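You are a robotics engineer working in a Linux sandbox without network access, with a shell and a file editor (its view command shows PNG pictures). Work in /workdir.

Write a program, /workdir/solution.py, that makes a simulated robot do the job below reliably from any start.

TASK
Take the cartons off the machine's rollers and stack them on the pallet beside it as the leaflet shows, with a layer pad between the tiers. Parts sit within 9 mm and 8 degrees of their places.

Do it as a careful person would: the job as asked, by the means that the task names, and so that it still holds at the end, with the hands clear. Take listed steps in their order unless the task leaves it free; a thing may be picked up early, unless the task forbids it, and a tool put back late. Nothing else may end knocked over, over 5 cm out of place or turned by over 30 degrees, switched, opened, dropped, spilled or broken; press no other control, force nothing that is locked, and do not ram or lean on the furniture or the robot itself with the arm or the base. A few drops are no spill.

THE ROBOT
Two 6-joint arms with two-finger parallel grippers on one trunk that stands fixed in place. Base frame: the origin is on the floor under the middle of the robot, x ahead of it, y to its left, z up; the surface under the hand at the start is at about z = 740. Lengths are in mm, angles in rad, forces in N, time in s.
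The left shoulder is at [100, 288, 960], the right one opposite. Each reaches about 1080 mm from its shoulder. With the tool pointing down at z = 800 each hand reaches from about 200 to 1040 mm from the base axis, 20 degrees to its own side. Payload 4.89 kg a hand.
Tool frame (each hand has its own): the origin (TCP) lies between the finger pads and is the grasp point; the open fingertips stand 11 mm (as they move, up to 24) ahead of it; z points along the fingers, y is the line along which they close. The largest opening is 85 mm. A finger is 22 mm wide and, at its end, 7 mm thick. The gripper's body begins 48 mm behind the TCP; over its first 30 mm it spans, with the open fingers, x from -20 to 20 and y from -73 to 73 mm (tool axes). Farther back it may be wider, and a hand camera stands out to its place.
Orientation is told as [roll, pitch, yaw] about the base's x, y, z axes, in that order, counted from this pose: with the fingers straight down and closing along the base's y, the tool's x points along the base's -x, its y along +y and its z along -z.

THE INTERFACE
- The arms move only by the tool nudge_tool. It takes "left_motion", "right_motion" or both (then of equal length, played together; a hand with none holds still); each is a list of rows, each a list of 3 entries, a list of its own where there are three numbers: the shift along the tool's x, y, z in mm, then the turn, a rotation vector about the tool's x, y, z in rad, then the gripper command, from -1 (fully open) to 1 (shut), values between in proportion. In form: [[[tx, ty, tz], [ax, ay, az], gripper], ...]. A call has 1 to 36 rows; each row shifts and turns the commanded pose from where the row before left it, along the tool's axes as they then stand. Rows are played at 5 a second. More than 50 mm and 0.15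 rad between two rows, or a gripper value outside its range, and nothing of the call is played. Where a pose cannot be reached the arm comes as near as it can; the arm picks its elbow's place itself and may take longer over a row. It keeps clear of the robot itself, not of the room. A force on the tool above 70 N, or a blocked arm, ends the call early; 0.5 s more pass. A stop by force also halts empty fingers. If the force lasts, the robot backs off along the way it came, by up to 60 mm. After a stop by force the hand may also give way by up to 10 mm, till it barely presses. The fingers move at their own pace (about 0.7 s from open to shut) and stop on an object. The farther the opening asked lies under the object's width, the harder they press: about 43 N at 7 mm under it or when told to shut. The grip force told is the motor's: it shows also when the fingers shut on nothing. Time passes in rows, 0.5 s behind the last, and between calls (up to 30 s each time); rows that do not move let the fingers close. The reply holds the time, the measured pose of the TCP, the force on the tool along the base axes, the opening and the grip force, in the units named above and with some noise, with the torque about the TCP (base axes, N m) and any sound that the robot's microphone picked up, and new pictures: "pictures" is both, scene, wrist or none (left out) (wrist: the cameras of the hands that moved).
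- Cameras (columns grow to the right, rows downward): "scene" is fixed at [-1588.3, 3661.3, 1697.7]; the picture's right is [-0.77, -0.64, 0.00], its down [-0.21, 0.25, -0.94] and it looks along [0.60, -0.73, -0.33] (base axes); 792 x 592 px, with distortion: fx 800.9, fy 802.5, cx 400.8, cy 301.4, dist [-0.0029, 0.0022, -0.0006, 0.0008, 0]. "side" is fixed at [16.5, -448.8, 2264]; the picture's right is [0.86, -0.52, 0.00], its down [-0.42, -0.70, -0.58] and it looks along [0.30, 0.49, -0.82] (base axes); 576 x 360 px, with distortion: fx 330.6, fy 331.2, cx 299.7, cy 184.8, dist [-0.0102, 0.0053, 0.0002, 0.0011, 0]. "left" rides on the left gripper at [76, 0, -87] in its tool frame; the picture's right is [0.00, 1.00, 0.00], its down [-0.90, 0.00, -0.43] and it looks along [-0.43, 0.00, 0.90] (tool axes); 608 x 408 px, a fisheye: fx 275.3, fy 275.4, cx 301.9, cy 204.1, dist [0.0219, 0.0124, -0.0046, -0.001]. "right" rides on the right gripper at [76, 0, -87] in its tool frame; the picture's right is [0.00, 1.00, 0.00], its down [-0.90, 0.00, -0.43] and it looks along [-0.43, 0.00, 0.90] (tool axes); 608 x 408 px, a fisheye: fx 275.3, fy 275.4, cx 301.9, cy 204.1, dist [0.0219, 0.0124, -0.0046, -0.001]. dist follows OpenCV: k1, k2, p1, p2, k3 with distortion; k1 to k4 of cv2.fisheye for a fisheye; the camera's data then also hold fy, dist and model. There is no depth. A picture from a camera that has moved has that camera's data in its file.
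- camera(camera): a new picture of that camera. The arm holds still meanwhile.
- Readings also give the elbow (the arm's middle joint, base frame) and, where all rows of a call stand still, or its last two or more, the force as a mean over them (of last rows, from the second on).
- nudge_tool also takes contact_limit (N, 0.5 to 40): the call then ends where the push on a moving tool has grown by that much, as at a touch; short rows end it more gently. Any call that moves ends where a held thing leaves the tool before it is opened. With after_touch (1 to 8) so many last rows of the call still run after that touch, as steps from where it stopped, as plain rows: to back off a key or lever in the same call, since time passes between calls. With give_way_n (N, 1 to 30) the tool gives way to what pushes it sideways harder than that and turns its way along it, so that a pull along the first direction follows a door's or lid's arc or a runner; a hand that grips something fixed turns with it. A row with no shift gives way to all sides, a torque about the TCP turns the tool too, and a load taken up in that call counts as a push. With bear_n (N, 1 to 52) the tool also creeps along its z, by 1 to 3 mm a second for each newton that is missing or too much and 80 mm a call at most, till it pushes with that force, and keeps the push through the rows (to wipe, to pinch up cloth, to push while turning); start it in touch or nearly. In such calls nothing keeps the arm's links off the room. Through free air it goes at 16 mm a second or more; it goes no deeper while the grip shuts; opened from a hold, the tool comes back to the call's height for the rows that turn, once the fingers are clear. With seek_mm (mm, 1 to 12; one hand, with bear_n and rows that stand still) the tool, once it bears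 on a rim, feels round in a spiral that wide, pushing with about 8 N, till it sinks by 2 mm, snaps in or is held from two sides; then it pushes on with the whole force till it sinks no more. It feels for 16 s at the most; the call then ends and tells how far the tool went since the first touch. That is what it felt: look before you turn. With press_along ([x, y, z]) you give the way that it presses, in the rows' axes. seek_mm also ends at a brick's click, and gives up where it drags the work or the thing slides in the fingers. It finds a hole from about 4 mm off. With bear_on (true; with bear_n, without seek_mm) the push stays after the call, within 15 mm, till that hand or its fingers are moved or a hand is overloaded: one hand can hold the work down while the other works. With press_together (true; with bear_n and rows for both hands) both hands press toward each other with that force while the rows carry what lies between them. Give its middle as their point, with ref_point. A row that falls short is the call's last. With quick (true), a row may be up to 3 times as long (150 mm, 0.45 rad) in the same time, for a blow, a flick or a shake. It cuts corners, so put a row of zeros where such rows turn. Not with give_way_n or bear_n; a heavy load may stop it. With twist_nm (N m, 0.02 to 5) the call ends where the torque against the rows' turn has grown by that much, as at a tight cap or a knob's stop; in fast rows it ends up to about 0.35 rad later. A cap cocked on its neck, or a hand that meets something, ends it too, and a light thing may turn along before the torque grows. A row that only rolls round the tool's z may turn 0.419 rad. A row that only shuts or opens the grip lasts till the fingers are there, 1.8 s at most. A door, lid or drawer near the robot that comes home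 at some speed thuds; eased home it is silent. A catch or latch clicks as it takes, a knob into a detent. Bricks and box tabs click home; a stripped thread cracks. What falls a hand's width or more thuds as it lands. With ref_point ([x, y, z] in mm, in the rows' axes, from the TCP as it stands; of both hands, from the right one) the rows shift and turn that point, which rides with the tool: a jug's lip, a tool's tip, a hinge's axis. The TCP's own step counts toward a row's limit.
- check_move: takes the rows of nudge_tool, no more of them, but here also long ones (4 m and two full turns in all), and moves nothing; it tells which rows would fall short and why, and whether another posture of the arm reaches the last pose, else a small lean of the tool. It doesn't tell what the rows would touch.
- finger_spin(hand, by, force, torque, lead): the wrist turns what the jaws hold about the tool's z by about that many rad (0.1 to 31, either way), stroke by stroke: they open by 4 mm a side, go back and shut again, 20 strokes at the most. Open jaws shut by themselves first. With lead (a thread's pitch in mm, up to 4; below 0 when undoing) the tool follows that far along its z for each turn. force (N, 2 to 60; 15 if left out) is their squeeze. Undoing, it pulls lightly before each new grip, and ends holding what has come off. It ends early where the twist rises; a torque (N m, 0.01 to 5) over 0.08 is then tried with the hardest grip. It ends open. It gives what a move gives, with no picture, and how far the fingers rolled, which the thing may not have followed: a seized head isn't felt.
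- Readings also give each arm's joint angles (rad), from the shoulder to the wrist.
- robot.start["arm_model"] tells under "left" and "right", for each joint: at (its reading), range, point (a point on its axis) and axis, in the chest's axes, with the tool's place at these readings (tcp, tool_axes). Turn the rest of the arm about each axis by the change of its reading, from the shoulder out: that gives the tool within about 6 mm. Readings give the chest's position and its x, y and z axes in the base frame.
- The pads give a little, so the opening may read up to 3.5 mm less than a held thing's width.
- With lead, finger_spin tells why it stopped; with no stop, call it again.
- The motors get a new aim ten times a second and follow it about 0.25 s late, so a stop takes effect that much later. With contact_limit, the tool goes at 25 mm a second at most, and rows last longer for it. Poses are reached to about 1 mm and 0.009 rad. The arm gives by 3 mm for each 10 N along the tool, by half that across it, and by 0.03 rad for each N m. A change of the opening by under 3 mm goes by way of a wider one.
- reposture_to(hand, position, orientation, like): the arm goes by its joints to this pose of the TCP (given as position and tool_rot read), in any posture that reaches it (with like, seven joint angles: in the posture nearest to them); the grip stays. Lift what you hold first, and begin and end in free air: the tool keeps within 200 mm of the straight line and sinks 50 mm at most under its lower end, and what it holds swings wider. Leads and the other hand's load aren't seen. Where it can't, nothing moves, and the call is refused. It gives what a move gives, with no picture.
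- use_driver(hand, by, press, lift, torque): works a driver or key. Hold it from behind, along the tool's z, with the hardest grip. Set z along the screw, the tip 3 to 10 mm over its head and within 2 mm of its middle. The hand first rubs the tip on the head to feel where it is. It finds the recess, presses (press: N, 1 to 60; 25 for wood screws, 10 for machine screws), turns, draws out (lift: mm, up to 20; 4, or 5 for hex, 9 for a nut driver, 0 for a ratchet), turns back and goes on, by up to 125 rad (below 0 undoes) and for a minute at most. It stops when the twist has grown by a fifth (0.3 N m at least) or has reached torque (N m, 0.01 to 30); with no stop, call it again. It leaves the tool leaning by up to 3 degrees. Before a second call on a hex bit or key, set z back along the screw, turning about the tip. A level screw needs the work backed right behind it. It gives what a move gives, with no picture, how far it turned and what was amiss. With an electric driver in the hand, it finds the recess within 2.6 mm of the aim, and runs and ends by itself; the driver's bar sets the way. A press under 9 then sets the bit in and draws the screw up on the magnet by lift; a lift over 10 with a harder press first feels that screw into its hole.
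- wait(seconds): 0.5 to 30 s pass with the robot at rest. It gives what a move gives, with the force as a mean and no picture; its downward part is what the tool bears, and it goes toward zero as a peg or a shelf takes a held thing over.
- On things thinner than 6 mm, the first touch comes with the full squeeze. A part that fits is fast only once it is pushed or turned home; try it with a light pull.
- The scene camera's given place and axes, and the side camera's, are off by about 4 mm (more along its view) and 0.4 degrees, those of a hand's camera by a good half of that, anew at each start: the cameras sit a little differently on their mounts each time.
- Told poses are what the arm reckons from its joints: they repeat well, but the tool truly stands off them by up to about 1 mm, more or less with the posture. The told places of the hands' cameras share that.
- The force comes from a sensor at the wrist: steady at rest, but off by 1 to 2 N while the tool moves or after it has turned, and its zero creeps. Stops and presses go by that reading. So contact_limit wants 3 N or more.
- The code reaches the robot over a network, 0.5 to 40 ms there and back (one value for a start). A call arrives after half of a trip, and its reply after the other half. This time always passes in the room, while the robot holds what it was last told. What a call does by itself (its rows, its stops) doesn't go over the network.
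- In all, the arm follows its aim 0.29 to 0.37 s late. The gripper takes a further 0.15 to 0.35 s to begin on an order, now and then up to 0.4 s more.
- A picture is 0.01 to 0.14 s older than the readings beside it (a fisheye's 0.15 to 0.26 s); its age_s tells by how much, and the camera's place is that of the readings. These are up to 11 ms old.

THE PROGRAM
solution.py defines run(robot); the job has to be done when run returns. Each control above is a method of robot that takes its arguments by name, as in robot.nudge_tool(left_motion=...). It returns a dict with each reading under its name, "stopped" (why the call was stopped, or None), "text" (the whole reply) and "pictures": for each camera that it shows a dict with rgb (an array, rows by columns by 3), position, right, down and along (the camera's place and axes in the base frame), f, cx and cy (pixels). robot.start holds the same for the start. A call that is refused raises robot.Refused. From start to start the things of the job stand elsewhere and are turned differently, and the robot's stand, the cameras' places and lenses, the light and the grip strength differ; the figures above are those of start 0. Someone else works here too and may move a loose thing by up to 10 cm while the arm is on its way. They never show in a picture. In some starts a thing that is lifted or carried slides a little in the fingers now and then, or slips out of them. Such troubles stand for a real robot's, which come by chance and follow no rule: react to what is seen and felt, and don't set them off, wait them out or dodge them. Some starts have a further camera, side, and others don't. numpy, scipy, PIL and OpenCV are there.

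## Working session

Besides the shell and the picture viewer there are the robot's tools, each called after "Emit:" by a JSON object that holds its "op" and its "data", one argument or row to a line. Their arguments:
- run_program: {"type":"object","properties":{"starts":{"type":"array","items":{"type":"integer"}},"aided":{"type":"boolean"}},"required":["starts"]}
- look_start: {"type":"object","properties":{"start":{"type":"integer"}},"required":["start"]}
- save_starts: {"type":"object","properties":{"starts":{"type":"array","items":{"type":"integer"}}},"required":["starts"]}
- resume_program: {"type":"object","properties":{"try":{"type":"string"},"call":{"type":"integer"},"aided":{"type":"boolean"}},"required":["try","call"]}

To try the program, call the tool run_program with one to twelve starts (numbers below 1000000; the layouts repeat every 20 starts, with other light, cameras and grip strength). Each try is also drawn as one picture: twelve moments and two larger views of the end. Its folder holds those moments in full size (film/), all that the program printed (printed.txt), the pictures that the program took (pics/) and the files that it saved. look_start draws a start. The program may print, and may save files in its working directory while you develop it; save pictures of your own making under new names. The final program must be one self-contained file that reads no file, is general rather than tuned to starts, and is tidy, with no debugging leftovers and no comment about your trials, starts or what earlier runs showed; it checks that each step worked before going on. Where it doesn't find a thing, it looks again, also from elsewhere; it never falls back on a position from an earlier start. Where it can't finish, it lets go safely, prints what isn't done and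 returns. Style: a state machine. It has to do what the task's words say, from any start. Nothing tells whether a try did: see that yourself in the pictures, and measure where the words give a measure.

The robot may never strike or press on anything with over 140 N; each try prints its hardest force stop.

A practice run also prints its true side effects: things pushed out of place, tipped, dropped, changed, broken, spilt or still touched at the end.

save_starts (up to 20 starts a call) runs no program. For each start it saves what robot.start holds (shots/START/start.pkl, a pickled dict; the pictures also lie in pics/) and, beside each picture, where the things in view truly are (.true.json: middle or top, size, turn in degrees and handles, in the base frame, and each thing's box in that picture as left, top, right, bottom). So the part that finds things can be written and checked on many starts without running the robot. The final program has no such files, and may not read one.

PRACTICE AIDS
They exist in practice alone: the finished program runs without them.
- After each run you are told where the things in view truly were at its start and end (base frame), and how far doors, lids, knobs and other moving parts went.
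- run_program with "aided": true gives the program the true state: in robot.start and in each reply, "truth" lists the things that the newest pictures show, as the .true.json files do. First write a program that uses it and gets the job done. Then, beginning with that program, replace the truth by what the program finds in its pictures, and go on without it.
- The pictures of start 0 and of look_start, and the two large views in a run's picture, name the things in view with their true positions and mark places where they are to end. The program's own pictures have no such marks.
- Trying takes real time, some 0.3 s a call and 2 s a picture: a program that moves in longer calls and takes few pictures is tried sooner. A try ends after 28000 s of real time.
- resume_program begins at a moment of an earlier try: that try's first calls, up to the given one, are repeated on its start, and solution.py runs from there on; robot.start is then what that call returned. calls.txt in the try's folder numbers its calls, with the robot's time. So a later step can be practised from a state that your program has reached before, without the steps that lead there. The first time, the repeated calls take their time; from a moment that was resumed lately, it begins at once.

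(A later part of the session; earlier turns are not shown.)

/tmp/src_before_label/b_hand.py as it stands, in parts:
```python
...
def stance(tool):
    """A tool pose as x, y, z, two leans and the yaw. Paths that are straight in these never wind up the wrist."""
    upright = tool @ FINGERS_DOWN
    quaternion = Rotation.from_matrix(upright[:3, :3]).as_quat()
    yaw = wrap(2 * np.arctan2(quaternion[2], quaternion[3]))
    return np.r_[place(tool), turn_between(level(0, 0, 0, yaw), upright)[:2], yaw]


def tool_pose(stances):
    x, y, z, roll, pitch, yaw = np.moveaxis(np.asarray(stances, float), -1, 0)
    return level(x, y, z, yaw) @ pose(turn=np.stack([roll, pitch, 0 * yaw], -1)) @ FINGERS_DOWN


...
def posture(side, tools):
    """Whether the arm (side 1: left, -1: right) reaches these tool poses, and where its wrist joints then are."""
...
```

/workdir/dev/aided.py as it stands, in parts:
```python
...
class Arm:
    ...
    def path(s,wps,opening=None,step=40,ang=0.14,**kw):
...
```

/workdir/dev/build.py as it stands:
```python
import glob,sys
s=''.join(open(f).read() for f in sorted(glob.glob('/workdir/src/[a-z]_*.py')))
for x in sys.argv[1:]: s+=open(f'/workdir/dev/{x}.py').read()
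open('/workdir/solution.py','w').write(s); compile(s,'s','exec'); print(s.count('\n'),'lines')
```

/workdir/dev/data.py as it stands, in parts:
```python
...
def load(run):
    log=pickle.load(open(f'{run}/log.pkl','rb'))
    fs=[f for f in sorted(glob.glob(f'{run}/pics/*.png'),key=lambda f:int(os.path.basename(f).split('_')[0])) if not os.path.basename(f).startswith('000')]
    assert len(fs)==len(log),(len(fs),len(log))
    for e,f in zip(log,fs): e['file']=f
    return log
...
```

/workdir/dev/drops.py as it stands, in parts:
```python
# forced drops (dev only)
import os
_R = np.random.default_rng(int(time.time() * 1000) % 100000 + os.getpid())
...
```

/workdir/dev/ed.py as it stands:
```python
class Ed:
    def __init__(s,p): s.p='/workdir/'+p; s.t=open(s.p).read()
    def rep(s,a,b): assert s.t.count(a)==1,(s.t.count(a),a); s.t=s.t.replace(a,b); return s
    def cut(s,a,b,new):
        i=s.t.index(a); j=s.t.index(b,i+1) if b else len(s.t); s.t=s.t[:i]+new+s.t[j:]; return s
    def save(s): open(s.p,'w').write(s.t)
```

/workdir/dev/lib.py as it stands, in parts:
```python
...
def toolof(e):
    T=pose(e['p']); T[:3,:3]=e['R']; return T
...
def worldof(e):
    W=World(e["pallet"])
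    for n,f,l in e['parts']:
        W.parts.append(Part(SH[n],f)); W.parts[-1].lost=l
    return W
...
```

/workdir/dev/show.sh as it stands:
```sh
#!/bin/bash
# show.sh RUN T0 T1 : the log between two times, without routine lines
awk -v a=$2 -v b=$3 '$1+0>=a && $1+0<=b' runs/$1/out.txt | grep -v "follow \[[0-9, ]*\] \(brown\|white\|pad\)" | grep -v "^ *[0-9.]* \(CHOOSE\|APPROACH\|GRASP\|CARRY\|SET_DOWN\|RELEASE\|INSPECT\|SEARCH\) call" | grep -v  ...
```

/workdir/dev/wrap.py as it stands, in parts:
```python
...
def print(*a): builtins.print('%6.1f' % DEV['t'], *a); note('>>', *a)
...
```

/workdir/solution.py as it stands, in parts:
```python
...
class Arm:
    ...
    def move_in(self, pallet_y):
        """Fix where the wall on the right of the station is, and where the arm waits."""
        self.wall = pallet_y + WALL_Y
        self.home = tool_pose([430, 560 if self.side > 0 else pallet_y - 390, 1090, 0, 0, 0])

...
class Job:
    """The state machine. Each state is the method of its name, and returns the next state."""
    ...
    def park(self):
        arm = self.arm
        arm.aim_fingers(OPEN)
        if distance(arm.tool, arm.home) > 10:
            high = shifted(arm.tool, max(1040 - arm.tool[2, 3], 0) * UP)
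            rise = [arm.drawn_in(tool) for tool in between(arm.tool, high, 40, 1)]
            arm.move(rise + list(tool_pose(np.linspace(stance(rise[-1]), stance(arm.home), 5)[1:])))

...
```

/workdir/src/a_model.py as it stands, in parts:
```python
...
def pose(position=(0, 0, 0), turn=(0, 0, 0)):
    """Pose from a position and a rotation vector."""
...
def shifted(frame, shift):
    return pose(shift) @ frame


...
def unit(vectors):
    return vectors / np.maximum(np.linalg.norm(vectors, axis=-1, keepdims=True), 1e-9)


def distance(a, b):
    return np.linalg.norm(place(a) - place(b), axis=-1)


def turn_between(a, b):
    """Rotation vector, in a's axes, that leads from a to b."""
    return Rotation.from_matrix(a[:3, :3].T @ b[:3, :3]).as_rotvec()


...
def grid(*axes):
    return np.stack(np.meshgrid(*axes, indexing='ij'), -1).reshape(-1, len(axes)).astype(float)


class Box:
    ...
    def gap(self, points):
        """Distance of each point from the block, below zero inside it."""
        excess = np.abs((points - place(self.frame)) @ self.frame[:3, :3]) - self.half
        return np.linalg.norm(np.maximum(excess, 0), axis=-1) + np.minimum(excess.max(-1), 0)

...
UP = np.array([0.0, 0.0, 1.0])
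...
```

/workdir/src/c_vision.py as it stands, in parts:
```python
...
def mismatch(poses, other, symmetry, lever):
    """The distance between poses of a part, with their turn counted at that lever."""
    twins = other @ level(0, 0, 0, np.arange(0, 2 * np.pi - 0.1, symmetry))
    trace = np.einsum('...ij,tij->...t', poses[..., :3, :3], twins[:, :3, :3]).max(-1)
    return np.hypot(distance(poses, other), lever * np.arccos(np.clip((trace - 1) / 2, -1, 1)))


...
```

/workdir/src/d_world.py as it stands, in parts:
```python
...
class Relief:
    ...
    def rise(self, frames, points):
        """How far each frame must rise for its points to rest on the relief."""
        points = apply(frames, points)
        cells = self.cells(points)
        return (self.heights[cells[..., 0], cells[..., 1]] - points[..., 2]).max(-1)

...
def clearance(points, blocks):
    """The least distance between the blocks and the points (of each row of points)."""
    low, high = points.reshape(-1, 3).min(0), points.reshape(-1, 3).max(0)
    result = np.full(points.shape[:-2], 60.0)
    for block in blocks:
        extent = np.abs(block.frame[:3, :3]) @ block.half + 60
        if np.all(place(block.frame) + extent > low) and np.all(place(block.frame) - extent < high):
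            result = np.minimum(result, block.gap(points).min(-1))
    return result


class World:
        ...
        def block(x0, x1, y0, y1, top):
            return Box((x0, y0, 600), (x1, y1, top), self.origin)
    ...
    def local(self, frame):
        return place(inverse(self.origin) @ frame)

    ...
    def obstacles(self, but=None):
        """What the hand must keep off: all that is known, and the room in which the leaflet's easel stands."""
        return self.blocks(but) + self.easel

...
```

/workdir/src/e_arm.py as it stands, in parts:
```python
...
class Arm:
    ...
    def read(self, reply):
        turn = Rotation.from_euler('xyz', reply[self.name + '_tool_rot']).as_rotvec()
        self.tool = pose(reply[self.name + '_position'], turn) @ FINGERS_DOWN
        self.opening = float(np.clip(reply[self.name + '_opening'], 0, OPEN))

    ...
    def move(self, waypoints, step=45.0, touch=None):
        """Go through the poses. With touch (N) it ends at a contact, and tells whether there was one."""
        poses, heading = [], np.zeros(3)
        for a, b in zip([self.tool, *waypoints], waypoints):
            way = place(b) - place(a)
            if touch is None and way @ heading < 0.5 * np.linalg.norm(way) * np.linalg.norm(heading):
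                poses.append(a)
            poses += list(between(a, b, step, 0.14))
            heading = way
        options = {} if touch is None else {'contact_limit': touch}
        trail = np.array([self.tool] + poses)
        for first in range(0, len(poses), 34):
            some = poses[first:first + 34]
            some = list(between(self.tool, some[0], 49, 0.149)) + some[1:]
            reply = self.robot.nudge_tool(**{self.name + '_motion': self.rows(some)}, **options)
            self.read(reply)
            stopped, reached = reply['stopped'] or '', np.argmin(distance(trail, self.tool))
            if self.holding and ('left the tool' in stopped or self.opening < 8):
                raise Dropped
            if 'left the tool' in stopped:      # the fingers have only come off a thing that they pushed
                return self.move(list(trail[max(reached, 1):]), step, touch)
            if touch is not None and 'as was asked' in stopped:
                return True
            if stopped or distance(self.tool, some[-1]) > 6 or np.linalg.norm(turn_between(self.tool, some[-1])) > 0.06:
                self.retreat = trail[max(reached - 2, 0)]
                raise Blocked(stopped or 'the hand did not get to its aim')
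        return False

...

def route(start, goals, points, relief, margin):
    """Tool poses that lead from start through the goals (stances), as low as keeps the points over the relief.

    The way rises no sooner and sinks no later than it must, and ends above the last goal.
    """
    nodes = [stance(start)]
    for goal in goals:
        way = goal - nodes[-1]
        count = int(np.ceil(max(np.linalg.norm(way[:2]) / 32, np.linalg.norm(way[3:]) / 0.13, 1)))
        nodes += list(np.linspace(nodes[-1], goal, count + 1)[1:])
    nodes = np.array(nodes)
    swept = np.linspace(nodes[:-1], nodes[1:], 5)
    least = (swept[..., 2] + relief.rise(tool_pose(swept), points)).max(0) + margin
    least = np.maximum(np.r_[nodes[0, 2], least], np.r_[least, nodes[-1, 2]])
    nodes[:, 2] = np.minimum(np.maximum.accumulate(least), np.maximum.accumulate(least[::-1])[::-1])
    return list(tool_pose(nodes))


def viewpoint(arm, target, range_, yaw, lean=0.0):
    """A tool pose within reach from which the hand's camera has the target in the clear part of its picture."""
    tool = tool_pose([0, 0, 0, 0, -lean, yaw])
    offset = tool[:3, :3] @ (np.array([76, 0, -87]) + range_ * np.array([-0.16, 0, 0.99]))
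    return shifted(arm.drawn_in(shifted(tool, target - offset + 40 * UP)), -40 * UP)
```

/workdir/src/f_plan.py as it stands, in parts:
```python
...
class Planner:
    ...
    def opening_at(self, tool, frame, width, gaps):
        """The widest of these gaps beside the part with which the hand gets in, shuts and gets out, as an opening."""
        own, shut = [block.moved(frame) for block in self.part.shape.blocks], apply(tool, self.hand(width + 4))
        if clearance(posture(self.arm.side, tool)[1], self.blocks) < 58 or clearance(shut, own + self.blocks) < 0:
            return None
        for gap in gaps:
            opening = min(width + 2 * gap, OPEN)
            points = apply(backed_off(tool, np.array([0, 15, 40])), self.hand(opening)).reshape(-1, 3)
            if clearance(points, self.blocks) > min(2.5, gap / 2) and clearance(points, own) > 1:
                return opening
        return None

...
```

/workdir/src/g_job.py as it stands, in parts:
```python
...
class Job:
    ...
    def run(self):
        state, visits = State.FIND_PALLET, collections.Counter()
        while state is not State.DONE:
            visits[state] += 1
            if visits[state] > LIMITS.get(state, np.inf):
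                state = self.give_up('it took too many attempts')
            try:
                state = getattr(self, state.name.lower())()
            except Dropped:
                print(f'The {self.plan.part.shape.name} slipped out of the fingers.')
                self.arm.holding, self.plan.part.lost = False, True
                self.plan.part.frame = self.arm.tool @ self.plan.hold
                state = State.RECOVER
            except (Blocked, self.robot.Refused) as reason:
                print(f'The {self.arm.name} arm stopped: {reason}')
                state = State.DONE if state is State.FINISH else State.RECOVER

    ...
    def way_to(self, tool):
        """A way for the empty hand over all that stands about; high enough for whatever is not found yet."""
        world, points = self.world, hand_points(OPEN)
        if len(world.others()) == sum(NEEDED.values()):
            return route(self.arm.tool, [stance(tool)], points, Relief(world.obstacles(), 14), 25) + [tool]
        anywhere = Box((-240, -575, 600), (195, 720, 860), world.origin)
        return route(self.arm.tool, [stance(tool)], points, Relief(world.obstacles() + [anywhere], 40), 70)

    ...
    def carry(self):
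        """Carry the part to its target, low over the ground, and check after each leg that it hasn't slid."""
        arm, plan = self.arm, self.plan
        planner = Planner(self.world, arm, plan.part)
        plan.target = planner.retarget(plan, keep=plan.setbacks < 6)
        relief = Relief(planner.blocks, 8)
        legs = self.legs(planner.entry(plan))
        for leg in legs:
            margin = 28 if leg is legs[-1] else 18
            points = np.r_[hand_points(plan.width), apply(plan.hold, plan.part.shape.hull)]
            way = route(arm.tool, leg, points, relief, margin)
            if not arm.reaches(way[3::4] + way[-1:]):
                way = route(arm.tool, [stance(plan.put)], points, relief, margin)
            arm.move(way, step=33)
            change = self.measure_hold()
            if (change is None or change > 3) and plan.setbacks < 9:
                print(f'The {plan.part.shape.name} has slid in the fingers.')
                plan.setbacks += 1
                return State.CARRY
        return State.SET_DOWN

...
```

```bash
cd /workdir; for s in 239 237 224 223; do echo == $s; grep -n -B12 -A5 "arm stopped" runs/023_start$s/out.txt | grep -v "follow" | cut -c1-230; echo; done
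```

```text
== 239
428- 985.0   plan left white [127.1  -0.4 760. ] yaw 90 tilt 0 hold [-8.   0.  44.4] open 18.0 lean 0.00 0.00 yaw 0.00 0.00 -> white [155.   89.6 760. ] yaw 90 tilt 0 [28.   0.1  0. ] [27.8 90.1  0. ] [27.8 90.1  0. ]
429- 985.0 APPROACH call 586 cpu 269
431- 995.7 CHOOSE call 589 cpu 269
432-1002.7   plan left white [128.1  -4.5 760. ] yaw 90 tilt 0 hold [-8.   0.  44.4] open 18.0 lean 0.00 0.00 yaw -0.00 -0.00 -> white [156.5  85.4 760. ] yaw 90 tilt 0 [28.  -0.1  0. ] [28.3 89.9  0. ] [28.3 89.9  0. ]
433-1002.7 APPROACH call 590 cpu 273
435-1013.2 CHOOSE call 593 cpu 274
436-1020.2   plan left white [127.3   0.3 760. ] yaw 90 tilt 0 hold [-8.   0.  44.4] open 18.0 lean 0.00 0.00 yaw 0.00 0.00 -> white [155.2  90.4 760. ] yaw 90 tilt 0 [28.  0.  0.] [27.8 90.   0. ] [27.8 90.   0. ]
437-1020.2 APPROACH call 594 cpu 278
439-1030.5 DRAG call 597 cpu 278
440:1039.3 >> The left arm stopped: the hand did not get to its aim
441-1039.3 RECOVER call 601 cpu 278
442-1041.7 CHOOSE call 604 cpu 278
443-1041.7 SEARCH call 604 cpu 278
444-1052.2 CHECK left hand would fall short: row 2 (row 2: joint 3 at its end (1 is at the shoulder); short by 20.0 mm and 0.175 rad; no clear posture reaches the last pose from here; it does with the tool turned by [
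445-1057.1   search [134, 135, 136] white carton ('38.9', 'white [154.1  85.1 760. ] yaw -93 tilt 0', 'cl 0.63/99', 'err [-0.4  0.1  0. ] yaw -0.1 tilt 0/0')

== 237
390-1063.6 CHOOSE call 589 cpu 241
391-1063.6 SEARCH call 589 cpu 241
392-1084.9   search [128, 129, 130, 131] white carton ('55.2', 'white [-130.8   -0.9  760. ] yaw 89 tilt 0', 'cl 0.66/127', 'err [-2.2 -1.1  0. ] yaw -0.8 tilt 0/0')
397-1084.9 CHOOSE call 605 cpu 257
398-1105.7   plan left white [-130.8   -0.8  760. ] yaw 89 tilt 0 hold [ 8.  -0.  44.4] open 18.0 lean 0.00 0.00 yaw -0.01 -0.01 -> white [-158.8   -0.6  760. ] yaw 89 tilt 0 [-28.    0.4   0. ] [-28.    0.4   0. ] [-28.    0.4   
399-1105.7 APPROACH call 606 cpu 260
401-1115.3 DRAG call 609 cpu 261
402:1123.0 >> The left arm stopped: the hand did not get to its aim
403-1123.0 RECOVER call 613 cpu 261
404-1125.5 CHOOSE call 616 cpu 261
405-1125.5 SEARCH call 616 cpu 261
406-1143.8   search [133, 134, 135, 136] white carton ('57.5', 'white [-156.8   -1.7  760. ] yaw 89 tilt 0', 'cl 0.67/132', 'err [-2.1 -0.8  0. ] yaw -0.9 tilt 0/0')

== 224
183- 445.5   dz 1.2
184- 445.5 RELEASE call 276 cpu 92
185- 448.2 INSPECT call 278 cpu 92
188- 449.3 CHOOSE call 280 cpu 93
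189- 449.3   plan left brown [-17.9 466.2 816. ] yaw -178 tilt 0 hold [ 0.  0. 10.] open 68.0 lean 0.15 0.15 yaw 0.03 -1.56 -> brown [ 57.  27. 853.] yaw 90 tilt 0
190- 449.3 APPROACH call 281 cpu 93
192- 455.6 GRASP call 284 cpu 93
193- 462.6   hold 64 1.1 [ 0.9  0.4 10.1] pitch -8.2 err [-0.8  0.3  0.3] yaw 0.1 tilt 1/0
194- 462.6 CARRY call 289 cpu 95
195: 468.6 >> The left arm stopped: the hand did not get to its aim
196- 468.6 RECOVER call 290 cpu 95
197- 471.8   hold 65 1.0 [0.6 0.1 9.6] pitch -9.0 err [-0.5  0.8  1. ] yaw 0.6 tilt 18/18
198- 471.8 CARRY call 295 cpu 96
199- 476.4   hold 66 0.8 [-0.1  0.1  9.6] pitch -9.5 err [-0.2 -0.2  0.7] yaw 0.4 tilt 1/0
200- 476.4   target brown [ 57.  27. 853.] yaw 90 tilt 0 lean 0.17
--
350- 822.2   dz 0.3
351- 822.2 RELEASE call 506 cpu 153
352- 824.9 INSPECT call 508 cpu 153
355- 825.9 CHOOSE call 510 cpu 153
356- 825.9   plan left white [-39.6 610.7 760. ] yaw 0 tilt 0 hold [-14.   0.  10.] open 68.0 lean 0.00 0.00 yaw 0.01 0.01 -> white [ 27.  57. 900.] yaw 0 tilt 0
357- 825.9 APPROACH call 511 cpu 154
359- 832.9 GRASP call 514 cpu 154
360- 839.8   hold 115 0.9 [-14.6   0.5  10.4] pitch -0.0 err [-0.8  0.7 -0.4] yaw 0.4 tilt 0/0
361- 839.8 CARRY call 519 cpu 155
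362: 846.7 >> The left arm stopped: the hand did not get to its aim
363- 846.7 RECOVER call 520 cpu 155
364- 849.9   hold 116 0.6 [-14.5   0.2  10.6] pitch 0.2 err [-0.9  1.3 -0.7] yaw 0.8 tilt 11/11
365- 849.9 CARRY call 525 cpu 156
366- 854.1   hold 117 1.2 [-14.7   0.6  10. ] pitch 1.1 err [-0.5  1.   0.2] yaw 0.4 tilt 1/0
367- 854.1   target white [ 27.  57. 900.] yaw 0 tilt 0 lean 0.02

== 223
83- 228.3 RELEASE call 142 cpu 49
84- 231.1 INSPECT call 144 cpu 49
88- 232.1 CHOOSE call 146 cpu 49
89- 232.1 CHECK_LAYER call 146 cpu 49
94- 235.8 CHOOSE call 150 cpu 50
95: 242.0 >> The left arm stopped: the hand did not get to its aim
96- 242.0 RECOVER call 151 cpu 50
97- 244.6 CHOOSE call 154 cpu 50
98- 246.3   plan right pad [ 106.7 -256.9  741.5] yaw 179 tilt 0 hold [ 0.  0. 28.] open 50.0 lean 0.00 0.00 yaw -0.02 -0.00 -> pad [  0.    0.  827.5] yaw 180 tilt 0
99- 246.3 APPROACH call 156 cpu 50
```

```bash
cd /workdir && bash dev/show.sh 023_start229 795 1000 260; grep -n "" runs/023_start229/out.txt | awk '$2+0>=900 && $2+0<=950' | cut -c1-200; tail -5 runs/023_start229/printed.txt
```

```text
 797.0 FORCED DROP 13 white [ 36.5  51.2 968.4] yaw 125 tilt 12
 798.3 >> The white carton slipped out of the fingers.
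 798.3 RECOVER call 475 cpu 163
 818.7   search [105, 106, 107, 108] white carton ('17.3', 'white [ 83.5 137.7 767.4] yaw 8 tilt 91', 'cl 0.62/51', 'err [-1.7 -1.   2.4] yaw 5.3 tilt 91/90')
 839.2   plan left white [ 83.7 137.7 767.1] yaw 9 tilt 91 hold [ 0.  30.  49.4] open 18.0 lean 0.00 0.00 yaw -1.52 -1.52 -> white [-175.   106.5  767.1] yaw 9 tilt 91 [8.  6.8 0. ] [-253.7    6.4    0. ] [-258.7  -31.6    0. ]
 849.5 DRAG call 497 cpu 181
 883.3   search [110, 111, 112, 113] white carton ('25.8', 'white [-158.7  120.7  765.7] yaw -10 tilt 89', 'cl 0.53/82', 'err [-0.9  0.7  0.7] yaw -23.8 tilt 89/90')
 902.4   plan left white [-158.7  120.7  765.7] yaw -9 tilt 89 hold [-15.7   0.   29.5] open 58.0 lean 0.90 0.68 yaw 0.24 1.57 -> white [-140. -215.  795.] yaw -180 tilt 90
 917.6   hold 115 2.0 [-16.8   0.2  30.9] pitch 50.9 err [0.4 0.2 1. ] yaw 83.7 tilt 90/90
 926.7   hold 116 2.4 [-15.6   0.5  29.2] pitch 49.6 err [-0.4  1.2  0.7] yaw -80.9 tilt 90/90
 931.2 STOPPED stopped in row 4 (left hand): the arm was blocked (forearm on something outside); the commanded pose is now the measured one
 931.2 SOUND the left forearm leant on something, up to 76 N
 931.2 >> The left arm stopped: stopped in row 4 (left hand): the arm was blocked (forearm on something outside); the commanded pose is now the measured one
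 931.2 RECOVER call 532 cpu 200
 934.0   hold 117 0.6 [-15.8   0.3  29. ] pitch 49.1 err [-0.   1.2  0.4] yaw -85.0 tilt 91/90
 937.1   hold 118 0.3 [-15.9   0.3  29. ] pitch 48.9 err [-0.1  1.8  0.2] yaw -69.0 tilt 90/89
 941.4 STOPPED stopped in row 4 (left hand): the arm was blocked (forearm on something outside); the commanded pose is now the measured one
 941.4 SOUND the left forearm leant on something, up to 81 N
 941.4 >> The left arm stopped: stopped in row 4 (left hand): the arm was blocked (forearm on something outside); the commanded pose is now the measured one
 941.4 RECOVER call 542 cpu 201
 944.2   hold 119 0.8 [-16.3   0.   28.7] pitch 48.4 err [0.1 1.8 1.2] yaw -68.1 tilt 90/89
 949.0   hold 120 0.9 [-16.3  -0.5  28.7] pitch 47.7 err [1.4 1.2 1.2] yaw -71.7 tilt 90/89
 979.7   search [122, 123, 124, 125] white carton ('23.0', 'white [-145.3 -217.1  795.1] yaw 133 tilt 90', 'cl 0.48/101', 'err [ 0.1 -0.1  0.1] yaw 0.6 tilt 90/90')
 979.7   plan right white [-145.3 -217.1  795.1] yaw 132 tilt 90 hold [-0.  0. 15.] open 68.0 lean 0.90 0.68 yaw -0.83 0.00 -> white [-140. -215.  760.] yaw -180 tilt 0
359: 902.4   plan left white [-158.7  120.7  765.7] yaw -9 tilt 89 hold [-15.7   0.   29.5] open 58.0 lean 0.90 0.68 yaw 0.24 1.57 -> white [-140. -215.  795.] yaw -180 tilt 90
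360: 902.4 APPROACH call 519 cpu 197
361: 910.5   follow [114] white [-158.   120.6  765.7] yaw -9 tilt 89 moved 0.7 cl 0.66/18 err [-0.2  0.5  0.7] yaw -23.0 tilt 89/90
362: 910.5 GRASP call 522 cpu 197
363: 917.6   hold 115 2.0 [-16.8   0.2  30.9] pitch 50.9 err [0.4 0.2 1. ] yaw 83.7 tilt 90/90
364: 917.6 CARRY call 527 cpu 199
365: 926.7   hold 116 2.4 [-15.6   0.5  29.2] pitch 49.6 err [-0.4  1.2  0.7] yaw -80.9 tilt 90/90
366: 926.7   target white [-140. -215.  795.] yaw -180 tilt 90 lean 0.71
367: 926.7 SET_DOWN call 531 cpu 200
368: 931.2 STOPPED stopped in row 4 (left hand): the arm was blocked (forearm on something outside); the commanded pose is now the measured one
369: 931.2 SOUND the left forearm leant on something, up to 76 N
370: 931.2 >> The left arm stopped: stopped in row 4 (left hand): the arm was blocked (forearm on something outside); the commanded pose is now the measured one
371: 931.2 RECOVER call 532 cpu 200
372: 934.0   hold 117 0.6 [-15.8   0.3  29. ] pitch 49.1 err [-0.   1.2  0.4] yaw -85.0 tilt 91/90
373: 934.0 CARRY call 537 cpu 200
374: 937.1   hold 118 0.3 [-15.9   0.3  29. ] pitch 48.9 err [-0.1  1.8  0.2] yaw -69.0 tilt 90/89
375: 937.1   target white [-140. -215.  795.] yaw -180 tilt 90 lean 0.72
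376: 937.1 SET_DOWN call 541 cpu 201
377: 941.4 STOPPED stopped in row 4 (left hand): the arm was blocked (forearm on something outside); the commanded pose is now the measured one
378: 941.4 SOUND the left forearm leant on something, up to 81 N
379: 941.4 >> The left arm stopped: stopped in row 4 (left hand): the arm was blocked (forearm on something outside); the commanded pose is now the measured one
380: 941.4 RECOVER call 542 cpu 201
381: 944.2   hold 119 0.8 [-16.3   0.   28.7] pitch 48.4 err [0.1 1.8 1.2] yaw -68.1 tilt 90/89
382: 944.2 CARRY call 547 cpu 202
383: 949.0   hold 120 0.9 [-16.3  -0.5  28.7] pitch 47.7 err [1.4 1.2 1.2] yaw -71.7 tilt 90/89
384: 949.0   target white [-140. -215.  795.] yaw 135 tilt 90 lean 0.74
385: 949.0 SET_DOWN call 551 cpu 204
 609.6 The white carton slipped out of the fingers.
 798.3 The white carton slipped out of the fingers.
 931.2 The left arm stopped: stopped in row 4 (left hand): the arm was blocked (forearm on something outside); the commanded pose is now the measured one
 941.4 The left arm stopped: stopped in row 4 (left hand): the arm was blocked (forearm on something outside); the commanded pose is now the measured one
1084.2 The stack is built.
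```

```bash
cd /workdir && cat > /tmp/t229.py <<'EOF'
exec(open('/workdir/dev/sim_plan.py').read())
L=load('runs/023_start229')
for i in (116,118,120):
    e=L[i]; W=worldof(e); k,hold=e['held']; part=W.parts[k]; T=toolof(e)
    T=shifted(T,(795-(T@hold)[2,3])*UP)
    ok,J=posture(1,T); base=np.array([60,420,960.]); f=J[2]-base; d=np.linalg.norm(f); u=f/d
    al=(425**2-392**2+d*d)/(2*d); elbow=base+al*u+np.sqrt(425**2-al**2)*unit(UP-u*u[2])
    print(i,'tool',W.local(T),stance(T)[3:].round(2).tolist(),'span',d,'joints',[W.local(pose(j)) for j in J],'elbow',W.local(pose(elbow)))
    bl=W.obstacles(part)
    for s in np.linspace(0,1,9):
        p=J[2]+s*(elbow-J[2]); g=[b.gap(p) for b in bl]; print('   ',W.local(pose(p)),round(min(g)),np.argmin(g)-len(W.fixed))
EOF
OMP_NUM_THREADS=1 python3 /tmp/t229.py; sed -n 530,535p runs/023_start229/calls.txt | cut -c1-400; ls runs/023_start229 runs/023_start229/film
```

```text
116 tool [-139.9 -208.6  829.6] [0.01, 0.68, 1.56] span 679.3745672723035 joints [array([-136.6,  -56.3, 1017.6]), array([-203. ,    2.4,  971.2]), array([-114.3,  102.8,  971.2])] elbow [-356.6  317.1 1192.5]
    [-114.3  102.8  971.2] 64 4
    [-144.6  129.6  998.9] 111 4
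    [-174.9  156.4 1026.6] 159 4
    [-205.2  183.2 1054.2] 208 4
    [-235.5  210.  1081.9] 257 4
    [-265.8  236.8 1109.5] 305 4
    [-296.1  263.5 1137.2] 346 -11
    [-326.3  290.3 1164.9] 382 -11
    [-356.6  317.1 1192.5] 418 -11
118 tool [-139.4 -207.4  827.3] [0.02, 0.71, 1.56] span 676.8370440499791 joints [array([-133.2,  -49.7, 1010.8]), array([-199.7,    8. ,  963.5]), array([-111.9,  109.2,  963.5])] elbow [-353.4  318.7 1190.4]
    [-111.9  109.2  963.5] 59 4
    [-142.1  135.4  991.8] 107 4
    [-172.3  161.6 1020.2] 156 4
    [-202.4  187.8 1048.6] 205 4
    [-232.6  214.  1076.9] 254 4
    [-262.8  240.2 1105.3] 303 4
    [-293.   266.3 1133.6] 342 -11
    [-323.2  292.5 1162. ] 378 -11
    [-353.4  318.7 1190.4] 415 -11
120 tool [-134.7 -210.   827.2] [0.02, 0.73, 0.78] span 784.9128315607283 joints [array([ -15.7, -100.1, 1007. ]), array([ -93.3,  -38.5, 1020.8]), array([ -10. ,   66.5, 1020.8])] elbow [-310.   304.4 1104.6]
    [ -10.    66.5 1020.8] 103 4
    [ -47.5   96.2 1031.2] 112 4
    [ -85.   126.  1041.7] 129 4
    [-122.5  155.7 1052.2] 156 4
    [-160.   185.4 1062.7] 192 4
    [-197.5  215.2 1073.2] 233 4
    [-235.   244.9 1083.7] 276 4
    [-272.5  274.7 1094.1] 299 -11
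    [-310.   304.4 1104.6] 319 -11
530 926.7 s wait
531 926.8 s camera
532 931.2 s nudge_tool
533 932.0 s nudge_tool
534 932.1 s check_move
535 932.9 s nudge_tool
runs/023_start229:
calls.txt
film
film.png
log.pkl
out.txt
pics
printed.txt
solution.py

runs/023_start229/film:
00_0s.png
01_38s.png
02_63s.png
03_112s.png
04_162s.png
05_247s.png
06_330s.png
07_472s.png
08_655s.png
09_853s.png
10_952s.png
11_1089s.png
```

```bash
cd /workdir && grep -n "" runs/023_start223/out.txt | sed -n 86,125p | cut -c1-220; sed -n 146,160p runs/023_start223/calls.txt; cat > /tmp/t223.py <<'EOF'
exec(open('/workdir/dev/sim_plan.py').read())
L=load('runs/023_start223')
for i,e in enumerate(L):
    if 225<e['t']<262: print(i,e['tag'],e['hand'],e['t'],stance(toolof(e)).round(2).tolist(),e['open'])
EOF
OMP_NUM_THREADS=1 python3 /tmp/t223.py
```

```text
86: 232.1   follow [33] brown [ 28.2  57.3 802. ] yaw 180 tilt 0 moved 1.3 cl 0.64/29 err [-0.6 -0.5  0. ] yaw -0.0 tilt 0/0
87: 232.1   follow [33] brown [ 56.6 -28.4 802. ] yaw -91 tilt 0 moved 0.9 cl 0.54/28 err [-1.6 -0.4  0. ] yaw -0.7 tilt 0/0
88: 232.1 CHOOSE call 146 cpu 49
89: 232.1 CHECK_LAYER call 146 cpu 49
90: 235.8   follow [34] brown [-25.8 -57.  802. ] yaw -180 tilt 0 moved 0.9 cl 0.60/32 err [-1.1  0.4  0. ] yaw 0.1 tilt 0/0
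91: 235.8   follow [34] brown [-55.8  27.3 802. ] yaw -90 tilt 0 moved 0.9 cl 0.65/28 err [-0.7  0.9  0. ] yaw -0.3 tilt 0/0
92: 235.8   follow [34] brown [ 29.1  57.4 802. ] yaw 180 tilt 0 moved 0.9 cl 0.58/37 err [ 0.3 -0.4  0. ] yaw -0.1 tilt 0/0
93: 235.8   follow [34] brown [ 57.2 -28.6 802. ] yaw -91 tilt 0 moved 0.6 cl 0.61/33 err [-1.  -0.6  0. ] yaw -0.6 tilt 0/0
94: 235.8 CHOOSE call 150 cpu 50
95: 242.0 >> The left arm stopped: the hand did not get to its aim
96: 242.0 RECOVER call 151 cpu 50
97: 244.6 CHOOSE call 154 cpu 50
98: 246.3   plan right pad [ 106.7 -256.9  741.5] yaw 179 tilt 0 hold [ 0.  0. 28.] open 50.0 lean 0.00 0.00 yaw -0.02 -0.00 -> pad [  0.    0.  827.5] yaw 180 tilt 0
99: 246.3 APPROACH call 156 cpu 50
100: 252.3   follow [35] pad [ 106.6 -256.6  741.5] yaw 179 tilt 0 moved 0.4 cl 0.70/17 err [-0.6  0.2  0. ] yaw -0.2 tilt 0/0
101: 252.3 GRASP call 159 cpu 50
102: 257.8 >> The fingers did not close on the pad.
103: 260.8 CHOOSE call 164 cpu 50
104: 260.8 SEARCH call 164 cpu 50
105: 279.5   search [36, 37, 38, 39] pad ('35.9', 'pad [  93.  -312.   741.5] yaw -91 tilt 0', 'cl 0.71/67', 'err [0.6 0.9 0. ] yaw -0.4 tilt 0/0')
106: 279.5   follow [36, 37, 38, 39] pad [  93.  -312.   741.5] yaw -91 tilt 0 moved 0.0 cl 0.71/67 err [0.6 0.9 0. ] yaw -0.4 tilt 0/0
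107: 279.5   follow [36, 37, 38, 39] pad [  93.  -312.   741.5] yaw -91 tilt 0 moved 0.0 cl 0.71/67 err [0.5 0.9 0. ] yaw -0.4 tilt 0/0
108: 279.5 CHOOSE call 180 cpu 57
109: 279.5 CHECK_LAYER call 180 cpu 57
110: 290.0   follow [40] brown [-25.3 -57.1 802. ] yaw -180 tilt 0 moved 0.5 cl 0.67/36 err [-0.6  0.3  0. ] yaw 0.1 tilt 0/0
111: 290.0   follow [40] brown [-55.8  26.9 802. ] yaw -90 tilt 0 moved 0.6 cl 0.69/29 err [-0.8  0.4  0. ] yaw 0.1 tilt 0/0
112: 290.0   follow [40] brown [ 29.2  57.9 802. ] yaw -180 tilt 0 moved 0.7 cl 0.59/36 err [0.5 0.1 0. ] yaw 0.3 tilt 0/0
113: 290.0   follow [40] brown [ 57.6 -28.1 802. ] yaw -90 tilt 0 moved 0.8 cl 0.66/33 err [-0.6 -0.1  0. ] yaw -0.1 tilt 0/0
114: 290.0 CHOOSE call 184 cpu 57
115: 290.0   plan right pad [-115.4 -309.8  741.5] yaw 154 tilt 0 hold [ 0. -0. 28.] open 50.0 lean 0.00 0.00 yaw -0.46 -0.00 -> pad [  0.    0.  827.5] yaw 180 tilt 0
116: 290.0 APPROACH call 185 cpu 57
117: 296.3   follow [41] pad [-116.2 -309.6  741.5] yaw 153 tilt 0 moved 0.9 cl 0.69/17 err [-0.6  0.3  0. ] yaw -0.7 tilt 0/0
118: 296.3 GRASP call 188 cpu 58
119: 302.8   hold 42 1.5 [ 1.4  0.1 27.8] pitch 0.4 err [-1.1  0.7  0.5] yaw -0.7 tilt 0/0
120: 302.8 CARRY call 193 cpu 59
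121: 306.5 FORCED DROP 4 pad [ -63.3 -169.   855.3] yaw 166 tilt 3
122: 308.2 >> The pad slipped out of the fingers.
123: 308.2 RECOVER call 195 cpu 59
124: 309.5 CHOOSE call 197 cpu 59
125: 309.5 SEARCH call 197 cpu 59
146 232.1 s camera
147 232.7 s check_move
148 234.8 s nudge_tool
149 235.8 s wait
150 235.8 s camera
151 242.0 s nudge_tool
152 243.3 s nudge_tool
153 243.3 s check_move
154 244.6 s nudge_tool
155 246.3 s nudge_tool
156 246.4 s check_move
157 251.3 s nudge_tool
158 252.3 s wait
159 252.3 s camera
160 253.4 s nudge_tool
33 INSPECT left 232.1 [598.0, -74.3, 902.6, 0.0, 0.0, -0.0] 64.2
34 CHECK_LAYER left 235.8 [625.4, -131.6, 957.1, 0.0, 0.0, -0.0] 85.0
35 APPROACH right 252.3 [688.4, -389.4, 848.1, -0.0, 0.0, -0.02] 50.5
```

```bash
cd /workdir && grep -n -A8 "CHECK_LAYER" runs/021_start203/out.txt | grep -v follow | head -8 | cut -c1-160; cp solution.py /tmp/keep.py; python3 dev/build.py >/dev/null; cat >> solution.py <<'EOF'

def run(robot):
    class S:
        start = robot.start; Refused = robot.Refused
        def __getattr__(s, k):
            def f(**kw):
                r = getattr(robot, k)(**kw); print(k, [np.round(row[0], 1).tolist() for row in kw.get('left_motion', [])]); print(r['text'][:1500]); return r
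            return f
    r = robot.wait(seconds=0.5); print(r['text'])
    S.start = r
    j = Job(S()); j.left.move_in(-132); j.park()
EOF
```

```text
89: 222.9 CHECK_LAYER call 146 cpu 40
94- 226.7 CHOOSE call 150 cpu 41
95- 232.6   plan right pad [ 105.5 -256.8  741.5] yaw -1 tilt 0 hold [-0.  0. 28.] open 50.0 lean 0.00 0.00 yaw -0.02 -0.00 -> pad [ -0.    0.  827.5] yaw -0 ti
96- 232.6 APPROACH call 152 cpu 41
--
109: 258.9 CHECK_LAYER call 169 cpu 44
111- 262.4 CHOOSE call 173 cpu 44
112- 266.4   plan left brown [-138.9  382.3  816. ] yaw 1 tilt 0 hold [ 0.  0. 10.] open 68.0 lean 0.00 0.00 yaw 0.02 -1.57 -> brown [-57. -27. 853.] yaw -90 ti
```

Emit:
{"op": "resume_program", "data": {
  "try": "023_start223",
  "call": 150
}}

```text
start 223: the program ran to its end; ended at 242 s after 2 calls; force stops 0; side effects: none; picture: runs/024_start223/film.png
truly, at the start (base frame, mm): small brown carton middle [447.0, 82.0, 816.0], turned 0.0 degrees; small brown carton middle [683.0, 82.0, 816.0], turned 1.0 degrees; small brown carton middle [565.0, 334.0, 816.0], turned 1.0 degrees; small brown carton middle [447.0, 250.0, 816.0], turned 1.0 degrees; layer pad middle [467.0, -441.0, 751.0], turned 64.0 degrees; small brown carton middle [683.0, 334.0, 816.0], turned 1.0 degrees; small brown carton middle [565.0, 250.0, 816.0], turned 1.0 degrees; small brown carton middle [447.0, 166.0, 816.0], turned 1.0 degrees; small brown carton middle [565.0, 166.0, 816.0], turned 0.0 degrees; layer pad middle [690.0, -389.0, 751.0], turned -91.0 degrees; small white carton middle [447.0, 334.0, 812.0], turned 1.0 degrees; small white carton middle [565.0, 82.0, 812.0], turned 1.0 degrees; small white carton middle [683.0, 250.0, 812.0], turned 0.0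 degrees; small white carton middle [683.0, 166.0, 812.0], turned -1.0 degrees; small pallet middle [585.0, -132.0, 759.0], turned -90.0 degrees
truly, at the end (base frame, mm): small brown carton middle [642.0, -160.0, 802.0], turned -90.0 degrees; small brown carton middle [559.0, -189.0, 802.0], turned 0.0 degrees; small brown carton middle [565.0, 334.0, 816.0], turned 1.0 degrees; small brown carton middle [447.0, 250.0, 816.0], turned 1.0 degrees; layer pad middle [467.0, -441.0, 751.0], turned 64.0 degrees; small brown carton middle [683.0, 334.0, 816.0], turned 1.0 degrees; small brown carton middle [565.0, 250.0, 816.0], turned 1.0 degrees; small brown carton middle [529.0, -105.0, 802.0], turned -90.0 degrees; small brown carton middle [613.0, -74.0, 802.0], turned 0.0 degrees; layer pad middle [690.0, -389.0, 751.0], turned -91.0 degrees; small white carton middle [447.0, 334.0, 812.0], turned 1.0 degrees; small white carton middle [565.0, 82.0, 812.0], turned 1.0 degrees; small white carton middle [683.0, 250.0, 812.0], turned 0.0 degrees; small white carton middle [683.0, 166.0, 812.0], turned -1.0 degrees
t: 236.9
left_position: [625.3, -131.8, 957.0]
left_tool_rot: [0.002, 0.002, -0.002]
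left_force: [0.1, -0.2, -0.1]
left_mean force: [0.17, 0.05, -0.22]
left_moment: [0.02, 0.01, -0.02]
left_opening: 85.1
left_grip_force: 0.0
left_joint angles: [0.602, 0.761, 0.0, 0.986, 1.745, 1.571, 0.6]
left_elbow: [297.1, 247.9, 1268.0]
right_position: [430.5, -521.0, 1090.7]
right_tool_rot: [-0.003, 0.004, -0.007]
right_force: [-0.5, -0.8, 0.3]
right_mean force: [-0.66, -0.82, -0.17]
right_moment: [0.1, -0.06, 0.0]
right_opening: 85.1
right_grip_force: 0.0
right_joint angles: [-0.62, -0.312, 0.0, 1.963, 1.651, 1.576, -0.613]
right_elbow: [-41.9, -339.0, 1364.1]
chest position: [0.0, 0.1, 960.0]
chest axes: [[1.0, 0.0, 0.0], [0.0, 1.0, 0.0], [0.0, 0.0, 1.0]]
nudge_tool [[0.1, 0.1, -27.7], [0.1, 0.1, -27.7], [0.1, 0.1, -27.7], [-0.0, 0.0, 0.0], [9.8, 34.6, -2.4], [9.8, 34.6, -2.4], [9.8, 34.6, -2.4], [9.8, 34.6, -2.4], [9.8, 34.6, -2.4], [9.8, 34.6, -2.4], [9.8, 34.6, -2.4], [9.8, 34.6, -2.4], [9.8, 34.6, -2.4], [9.8, 34.6, -2.5], [9.8, 34.6, -2.5], [9.8, 34.6, -2.5], [9.8, 34.6, -2.5], [9.8, 34.6, -2.5], [9.8, 34.6, -2.5], [9.8, 34.6, -2.5], [9.8, 34.6, -2.5], [9.8, 34.6, -2.5], [9.8, 34.6, -2.5], [9.8, 34.6, -2.5]]
t: 242.4
left_position: [426.6, 561.1, 1085.9]
left_tool_rot: [-0.014, -0.005, 0.007]
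left_force: [0.7, -0.4, 0.3]
left_moment: [0.07, 0.1, 0.0]
left_opening: 85.1
left_grip_force: 0.1
left_joint angles: [-0.724, -0.288, 0.0, 1.958, 1.665, 1.557, -0.719]
left_elbow: [-26.2, 334.9, 1368.0]
right_position: [430.6, -520.9, 1090.7]
right_tool_rot: [-0.003, 0.004, -0.007]
right_force: [-0.4, 0.4, 0.5]
right_moment: [-0.06, -0.05, 0.0]
right_opening: 85.1
right_grip_force: 0.1
right_joint angles: [-0.62, -0.312, 0.0, 1.963, 1.651, 1.576, -0.613]
right_elbow: [-41.9, -339.2, 1365.1]
left joints allow a turn about the tool's z of: [2.269, -3.665]
chest position: [0.0, 0.2, 960.0]
chest axes: [[1.0, 0.0001, 0.0], [-0.0001, 1.0, -0.0001], [0.0, 0.0001, 1.0]]
```

```bash
cd /workdir && cat > /tmp/e4.py <<'EOF'
import sys; sys.path.insert(0,'/workdir/dev')
from ed import Ed
Ed('src/e_arm.py').rep('''            if stopped or distance(self.tool, some[-1]) > 6 or np.linalg.norm(turn_between(self.tool, some[-1])) > 0.06:
''','''            if stopped or mismatch(self.tool, some[-1], 2 * np.pi, 150) > 12:
''').cut('def route(start, goals','def viewpoint','''def route(arm, goals, points, relief, margin):
    """Tool poses that lead the arm through the goals (stances), as low as keeps points and wrist over the relief.

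    The way rises no sooner and sinks no later than it must, and ends above the last goal.
    """
    nodes = [stance(arm.tool)]
    for goal in goals:
        way = goal - nodes[-1]
        count = int(np.ceil(max(np.linalg.norm(way[:2]) / 32, np.linalg.norm(way[3:]) / 0.13, 1)))
        nodes += list(np.linspace(nodes[-1], goal, count + 1)[1:])
    nodes = np.array(nodes)
    swept = tool_pose(np.linspace(nodes[:-1], nodes[1:], 5))
    housing = grid((-55, 0, 55), (-55, 0, 55), (-55,))
    wrist = relief.rise(pose(posture(arm.side, swept)[1]), housing).max(-1)
    least = (swept[..., 2, 3] + np.maximum(relief.rise(swept, points), wrist)).max(0) + margin
    least = np.maximum(np.r_[nodes[0, 2], least], np.r_[least, nodes[-1, 2]])
    nodes[:, 2] = np.minimum(np.maximum.accumulate(least), np.maximum.accumulate(least[::-1])[::-1])
    return list(tool_pose(nodes))


''').save()
Ed('src/f_plan.py').rep('self.blocks) < 58 or','self.blocks) < 80 or').save()
Ed('src/d_world.py').rep('''    """The least distance between the blocks and the points (of each row of points)."""
''','''    """The least distance between the blocks and the points (of each row of points), up to 90."""
''').rep('np.full(points.shape[:-2], 60.0)','np.full(points.shape[:-2], 90.0)').rep('@ block.half + 60','@ block.half + 90').save()
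s=open('/workdir/src/g_job.py').read()
s=s.replace('route(self.arm.tool,','route(self.arm,').replace('route(arm.tool,','route(arm,'); open('/workdir/src/g_job.py','w').write(s)
s=open('/workdir/dev/drops.py').read()
s=s.replace('route(arm.tool,','route(arm,').replace('route(start,','route(types.SimpleNamespace(tool=start, side=arm.side),').replace('import os','import os, types'); open('/workdir/dev/drops.py','w').write(s)
EOF
python3 /tmp/e4.py; grep -n "route(" src/*.py dev/drops.py | cut -c1-170; grep -n "clearance(" src/*.py | cut -c1-170
```

```text
src/e_arm.py:118:def route(arm, goals, points, relief, margin):
src/g_job.py:65:            return route(self.arm, [stance(tool)], points, Relief(world.obstacles(), 14), 25) + [tool]
src/g_job.py:67:        return route(self.arm, [stance(tool)], points, Relief(world.obstacles() + [anywhere], 40), 70)
src/g_job.py:327:            way = route(arm, leg, points, relief, margin)
src/g_job.py:329:                way = route(arm, [stance(plan.put)], points, relief, margin)
dev/drops.py:29:        way = route(types.SimpleNamespace(tool=start, side=arm.side), legs[-1], points, relief, 28); goal = way[int(_R.uniform(0.1, 0.99) * len(way))]
dev/drops.py:31:            way = route(arm, legs[0], points, relief, 18); goal = way[int(_R.uniform(0.3, 0.99) * len(way))]
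dev/drops.py:34:    arm.move(route(arm, [stance(goal)], points, relief, 18), step=33)
src/d_world.py:72:def clearance(points, blocks):
src/d_world.py:175:                and any(clearance(room(part), other.blocks()) < 40 for part in parts if part is not other)]
src/d_world.py:191:            gap = clearance(apply(poses, points), blocks)
src/d_world.py:314:                if wanted and clearance(apply(part.frame, 0.8 * shape.hull), self.blocks()) > -1:
src/f_plan.py:74:        if clearance(posture(self.arm.side, tool)[1], self.blocks) < 80 or clearance(shut, own + self.blocks) < 0:
src/f_plan.py:79:            if clearance(points, self.blocks) > min(2.5, gap / 2) and clearance(points, own) > 1:
src/f_plan.py:96:        return clearance(rim, [block for block in self.blocks if block.skin(1e4)[:, 2].max() > ground + step])
src/f_plan.py:224:                        and clearance(apply(tools, hand), self.blocks).min() > 3
src/f_plan.py:225:                        and not (from_behind and clearance(apply(press, hand), part.blocks()) < 3)):
```

```bash
cd /workdir && cat > /tmp/e5.py <<'EOF'
import sys; sys.path.insert(0,'/workdir/dev')
from ed import Ed
Ed('src/d_world.py').rep('def clearance(points, blocks):','def clearance(points, blocks, most=60.0):').rep('(of each row of points), up to 90."""','(of each row of points), up to most."""').rep('np.full(points.shape[:-2], 90.0)','np.full(points.shape[:-2], most)').rep('@ block.half + 90','@ block.half + most').save()
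Ed('src/f_plan.py').rep('''        if clearance(posture(self.arm.side, tool)[1], self.blocks) < 80 or clearance(shut, own + self.blocks) < 0:
''','''        wrist = posture(self.arm.side, tool)[1]
        if clearance(wrist, self.blocks, 90.0) < 80 or clearance(shut, own + self.blocks) < 0:
''').save()
EOF
python3 /tmp/e5.py; python3 dev/build.py; (OMP_NUM_THREADS=1 timeout 560 python3 dev/scenarios.py 0 > /tmp/s0.txt 2>&1 &) ; OMP_NUM_THREADS=1 timeout 560 python3 dev/scenarios.py 1 > /tmp/s1.txt 2>&1; sleep 3; grep -v "^   " /tmp/s0.txt; echo; grep -v "^   " /tmp/s1.txt
```

```text
1896 lines
flat gap [-20. 134. 764.] yaw -0 tilt 0 True 1 extra
side gap [ 30. 134. 765.] yaw -0 tilt 90 True 3 extra
upside gap [ 30. 134. 764.] yaw -180 tilt 180 True 3 extra
flat gap early [  0. 128. 764.] yaw -0 tilt 0 True 1 extra
beside0 [-138.  348.  816.] yaw -0 tilt 0 True 1 extra
beside3 [ 98. 245. 816.] yaw -0 tilt 0 True 1 extra
beside mid [-20. 350. 816.] yaw -0 tilt 0 True 1 extra
rail [-20. 196. 857.] yaw -0 tilt 90 True 2 extra
front [-135.    0.  765.] yaw 90 tilt 90 True 3 extra
behind [135. -20. 770.] yaw 90 tilt 90 True 5 extra
right [   0. -135.  760.] yaw -174 tilt 180 True 3 extra
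right flat [   0. -127.  760.] yaw -0 tilt 0 True 1 extra
front flat [-127.    0.  764.] yaw 90 tilt 0 True 1 extra
behind flat [127.   0. 764.] yaw 90 tilt 0 True 1 extra
behind11 [127.   0. 760.] yaw 90 tilt 0 True 3 extra
behind13 [127.   0. 760.] yaw 90 tilt 0 True 3 extra
front13 [-127.    0.  760.] yaw 90 tilt 0 True 1 extra
gap13 [  0. 131. 760.] yaw -0 tilt 0 True 1 extra

flat gap [-20. 134. 764.] yaw -0 tilt 0 True 1 extra
side gap [ 30. 134. 765.] yaw -0 tilt 90 True 4 extra
upside gap [ 30. 134. 764.] yaw -180 tilt 180 True 4 extra
flat gap early [  0. 128. 764.] yaw -0 tilt 0 True 1 extra
beside0 [-138.  348.  816.] yaw -0 tilt 0 True 1 extra
beside3 [ 98. 245. 816.] yaw -0 tilt 0 True 1 extra
beside mid [-20. 350. 816.] yaw -0 tilt 0 True 1 extra
rail [-20. 196. 857.] yaw -0 tilt 90 True 2 extra
front [-135.    0.  765.] yaw 90 tilt 90 True 3 extra
behind [135. -20. 770.] yaw 90 tilt 90 True 6 extra
right [   0. -135.  760.] yaw -174 tilt 180 True 3 extra
right flat [   0. -127.  760.] yaw -0 tilt 0 True 1 extra
front flat [-127.    0.  764.] yaw 90 tilt 0 True 1 extra
behind flat [127.   0. 764.] yaw 90 tilt 0 True 1 extra
behind11 [127.   0. 760.] yaw 90 tilt 0 True 3 extra
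behind13 [127.   0. 760.] yaw 90 tilt 0 True 3 extra
front13 [-127.    0.  760.] yaw 90 tilt 0 True 1 extra
gap13 [  0. 131. 760.] yaw -0 tilt 0 True 1 extra
```

```bash
cd /workdir && cat > /tmp/e6.py <<'EOF'
import sys; sys.path.insert(0,'/workdir/dev')
from ed import Ed
Ed('src/g_job.py').rep('''            except (Blocked, self.robot.Refused) as reason:
                print(f'The {self.arm.name} arm stopped: {reason}')
''','''            except (Blocked, self.robot.Refused, ValueError, IndexError) as reason:
                print(f'The {self.arm.name} arm stopped in step {state.name}: {reason}')
''').save()
EOF
python3 /tmp/e6.py; python3 dev/build.py; awk 'length>120{print FILENAME": "FNR": "length}' solution.py; python3 -m pyflakes solution.py 2>&1 | head; python3 - <<'EOF'
import ast,re,collections
src=open('/workdir/solution.py').read(); t=ast.parse(src)
words=collections.Counter(re.findall(r'[A-Za-z_]\w*',src))
names=set()
for n in ast.walk(t):
    if isinstance(n,(ast.FunctionDef,ast.ClassDef)): names.add(n.name)
    if isinstance(n,ast.Name) and isinstance(n.ctx,ast.Store): names.add(n.id)
    if isinstance(n,ast.Attribute) and isinstance(n.ctx,ast.Store): names.add(n.attr)
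    if isinstance(n,ast.arg): names.add(n.arg)
print('used once:',[n for n in names if words[n]<2])
# unused locals
for f in ast.walk(t):
    if isinstance(f,ast.FunctionDef):
        st={n.id for n in ast.walk(f) if isinstance(n,ast.Name) and isinstance(n.ctx,ast.Store)}|{a.arg for a in f.args.args}
        ld={n.id for n in ast.walk(f) if isinstance(n,ast.Name) and isinstance(n.ctx,ast.Load)}
        u=st-ld-{'_','self'}
        if u: print(f.name,u)
EOF
grep -n -i "trial\|debug\|truth\|open(\|start [0-9]\|TODO" solution.py
```

```text
1896 lines
python3.13: No module named pyflakes
used once: ['recover', 'drag', 'inspect', 'approach', 'carry', 'release', 'check_layer', 'set_down', 'shove', 'choose']
```

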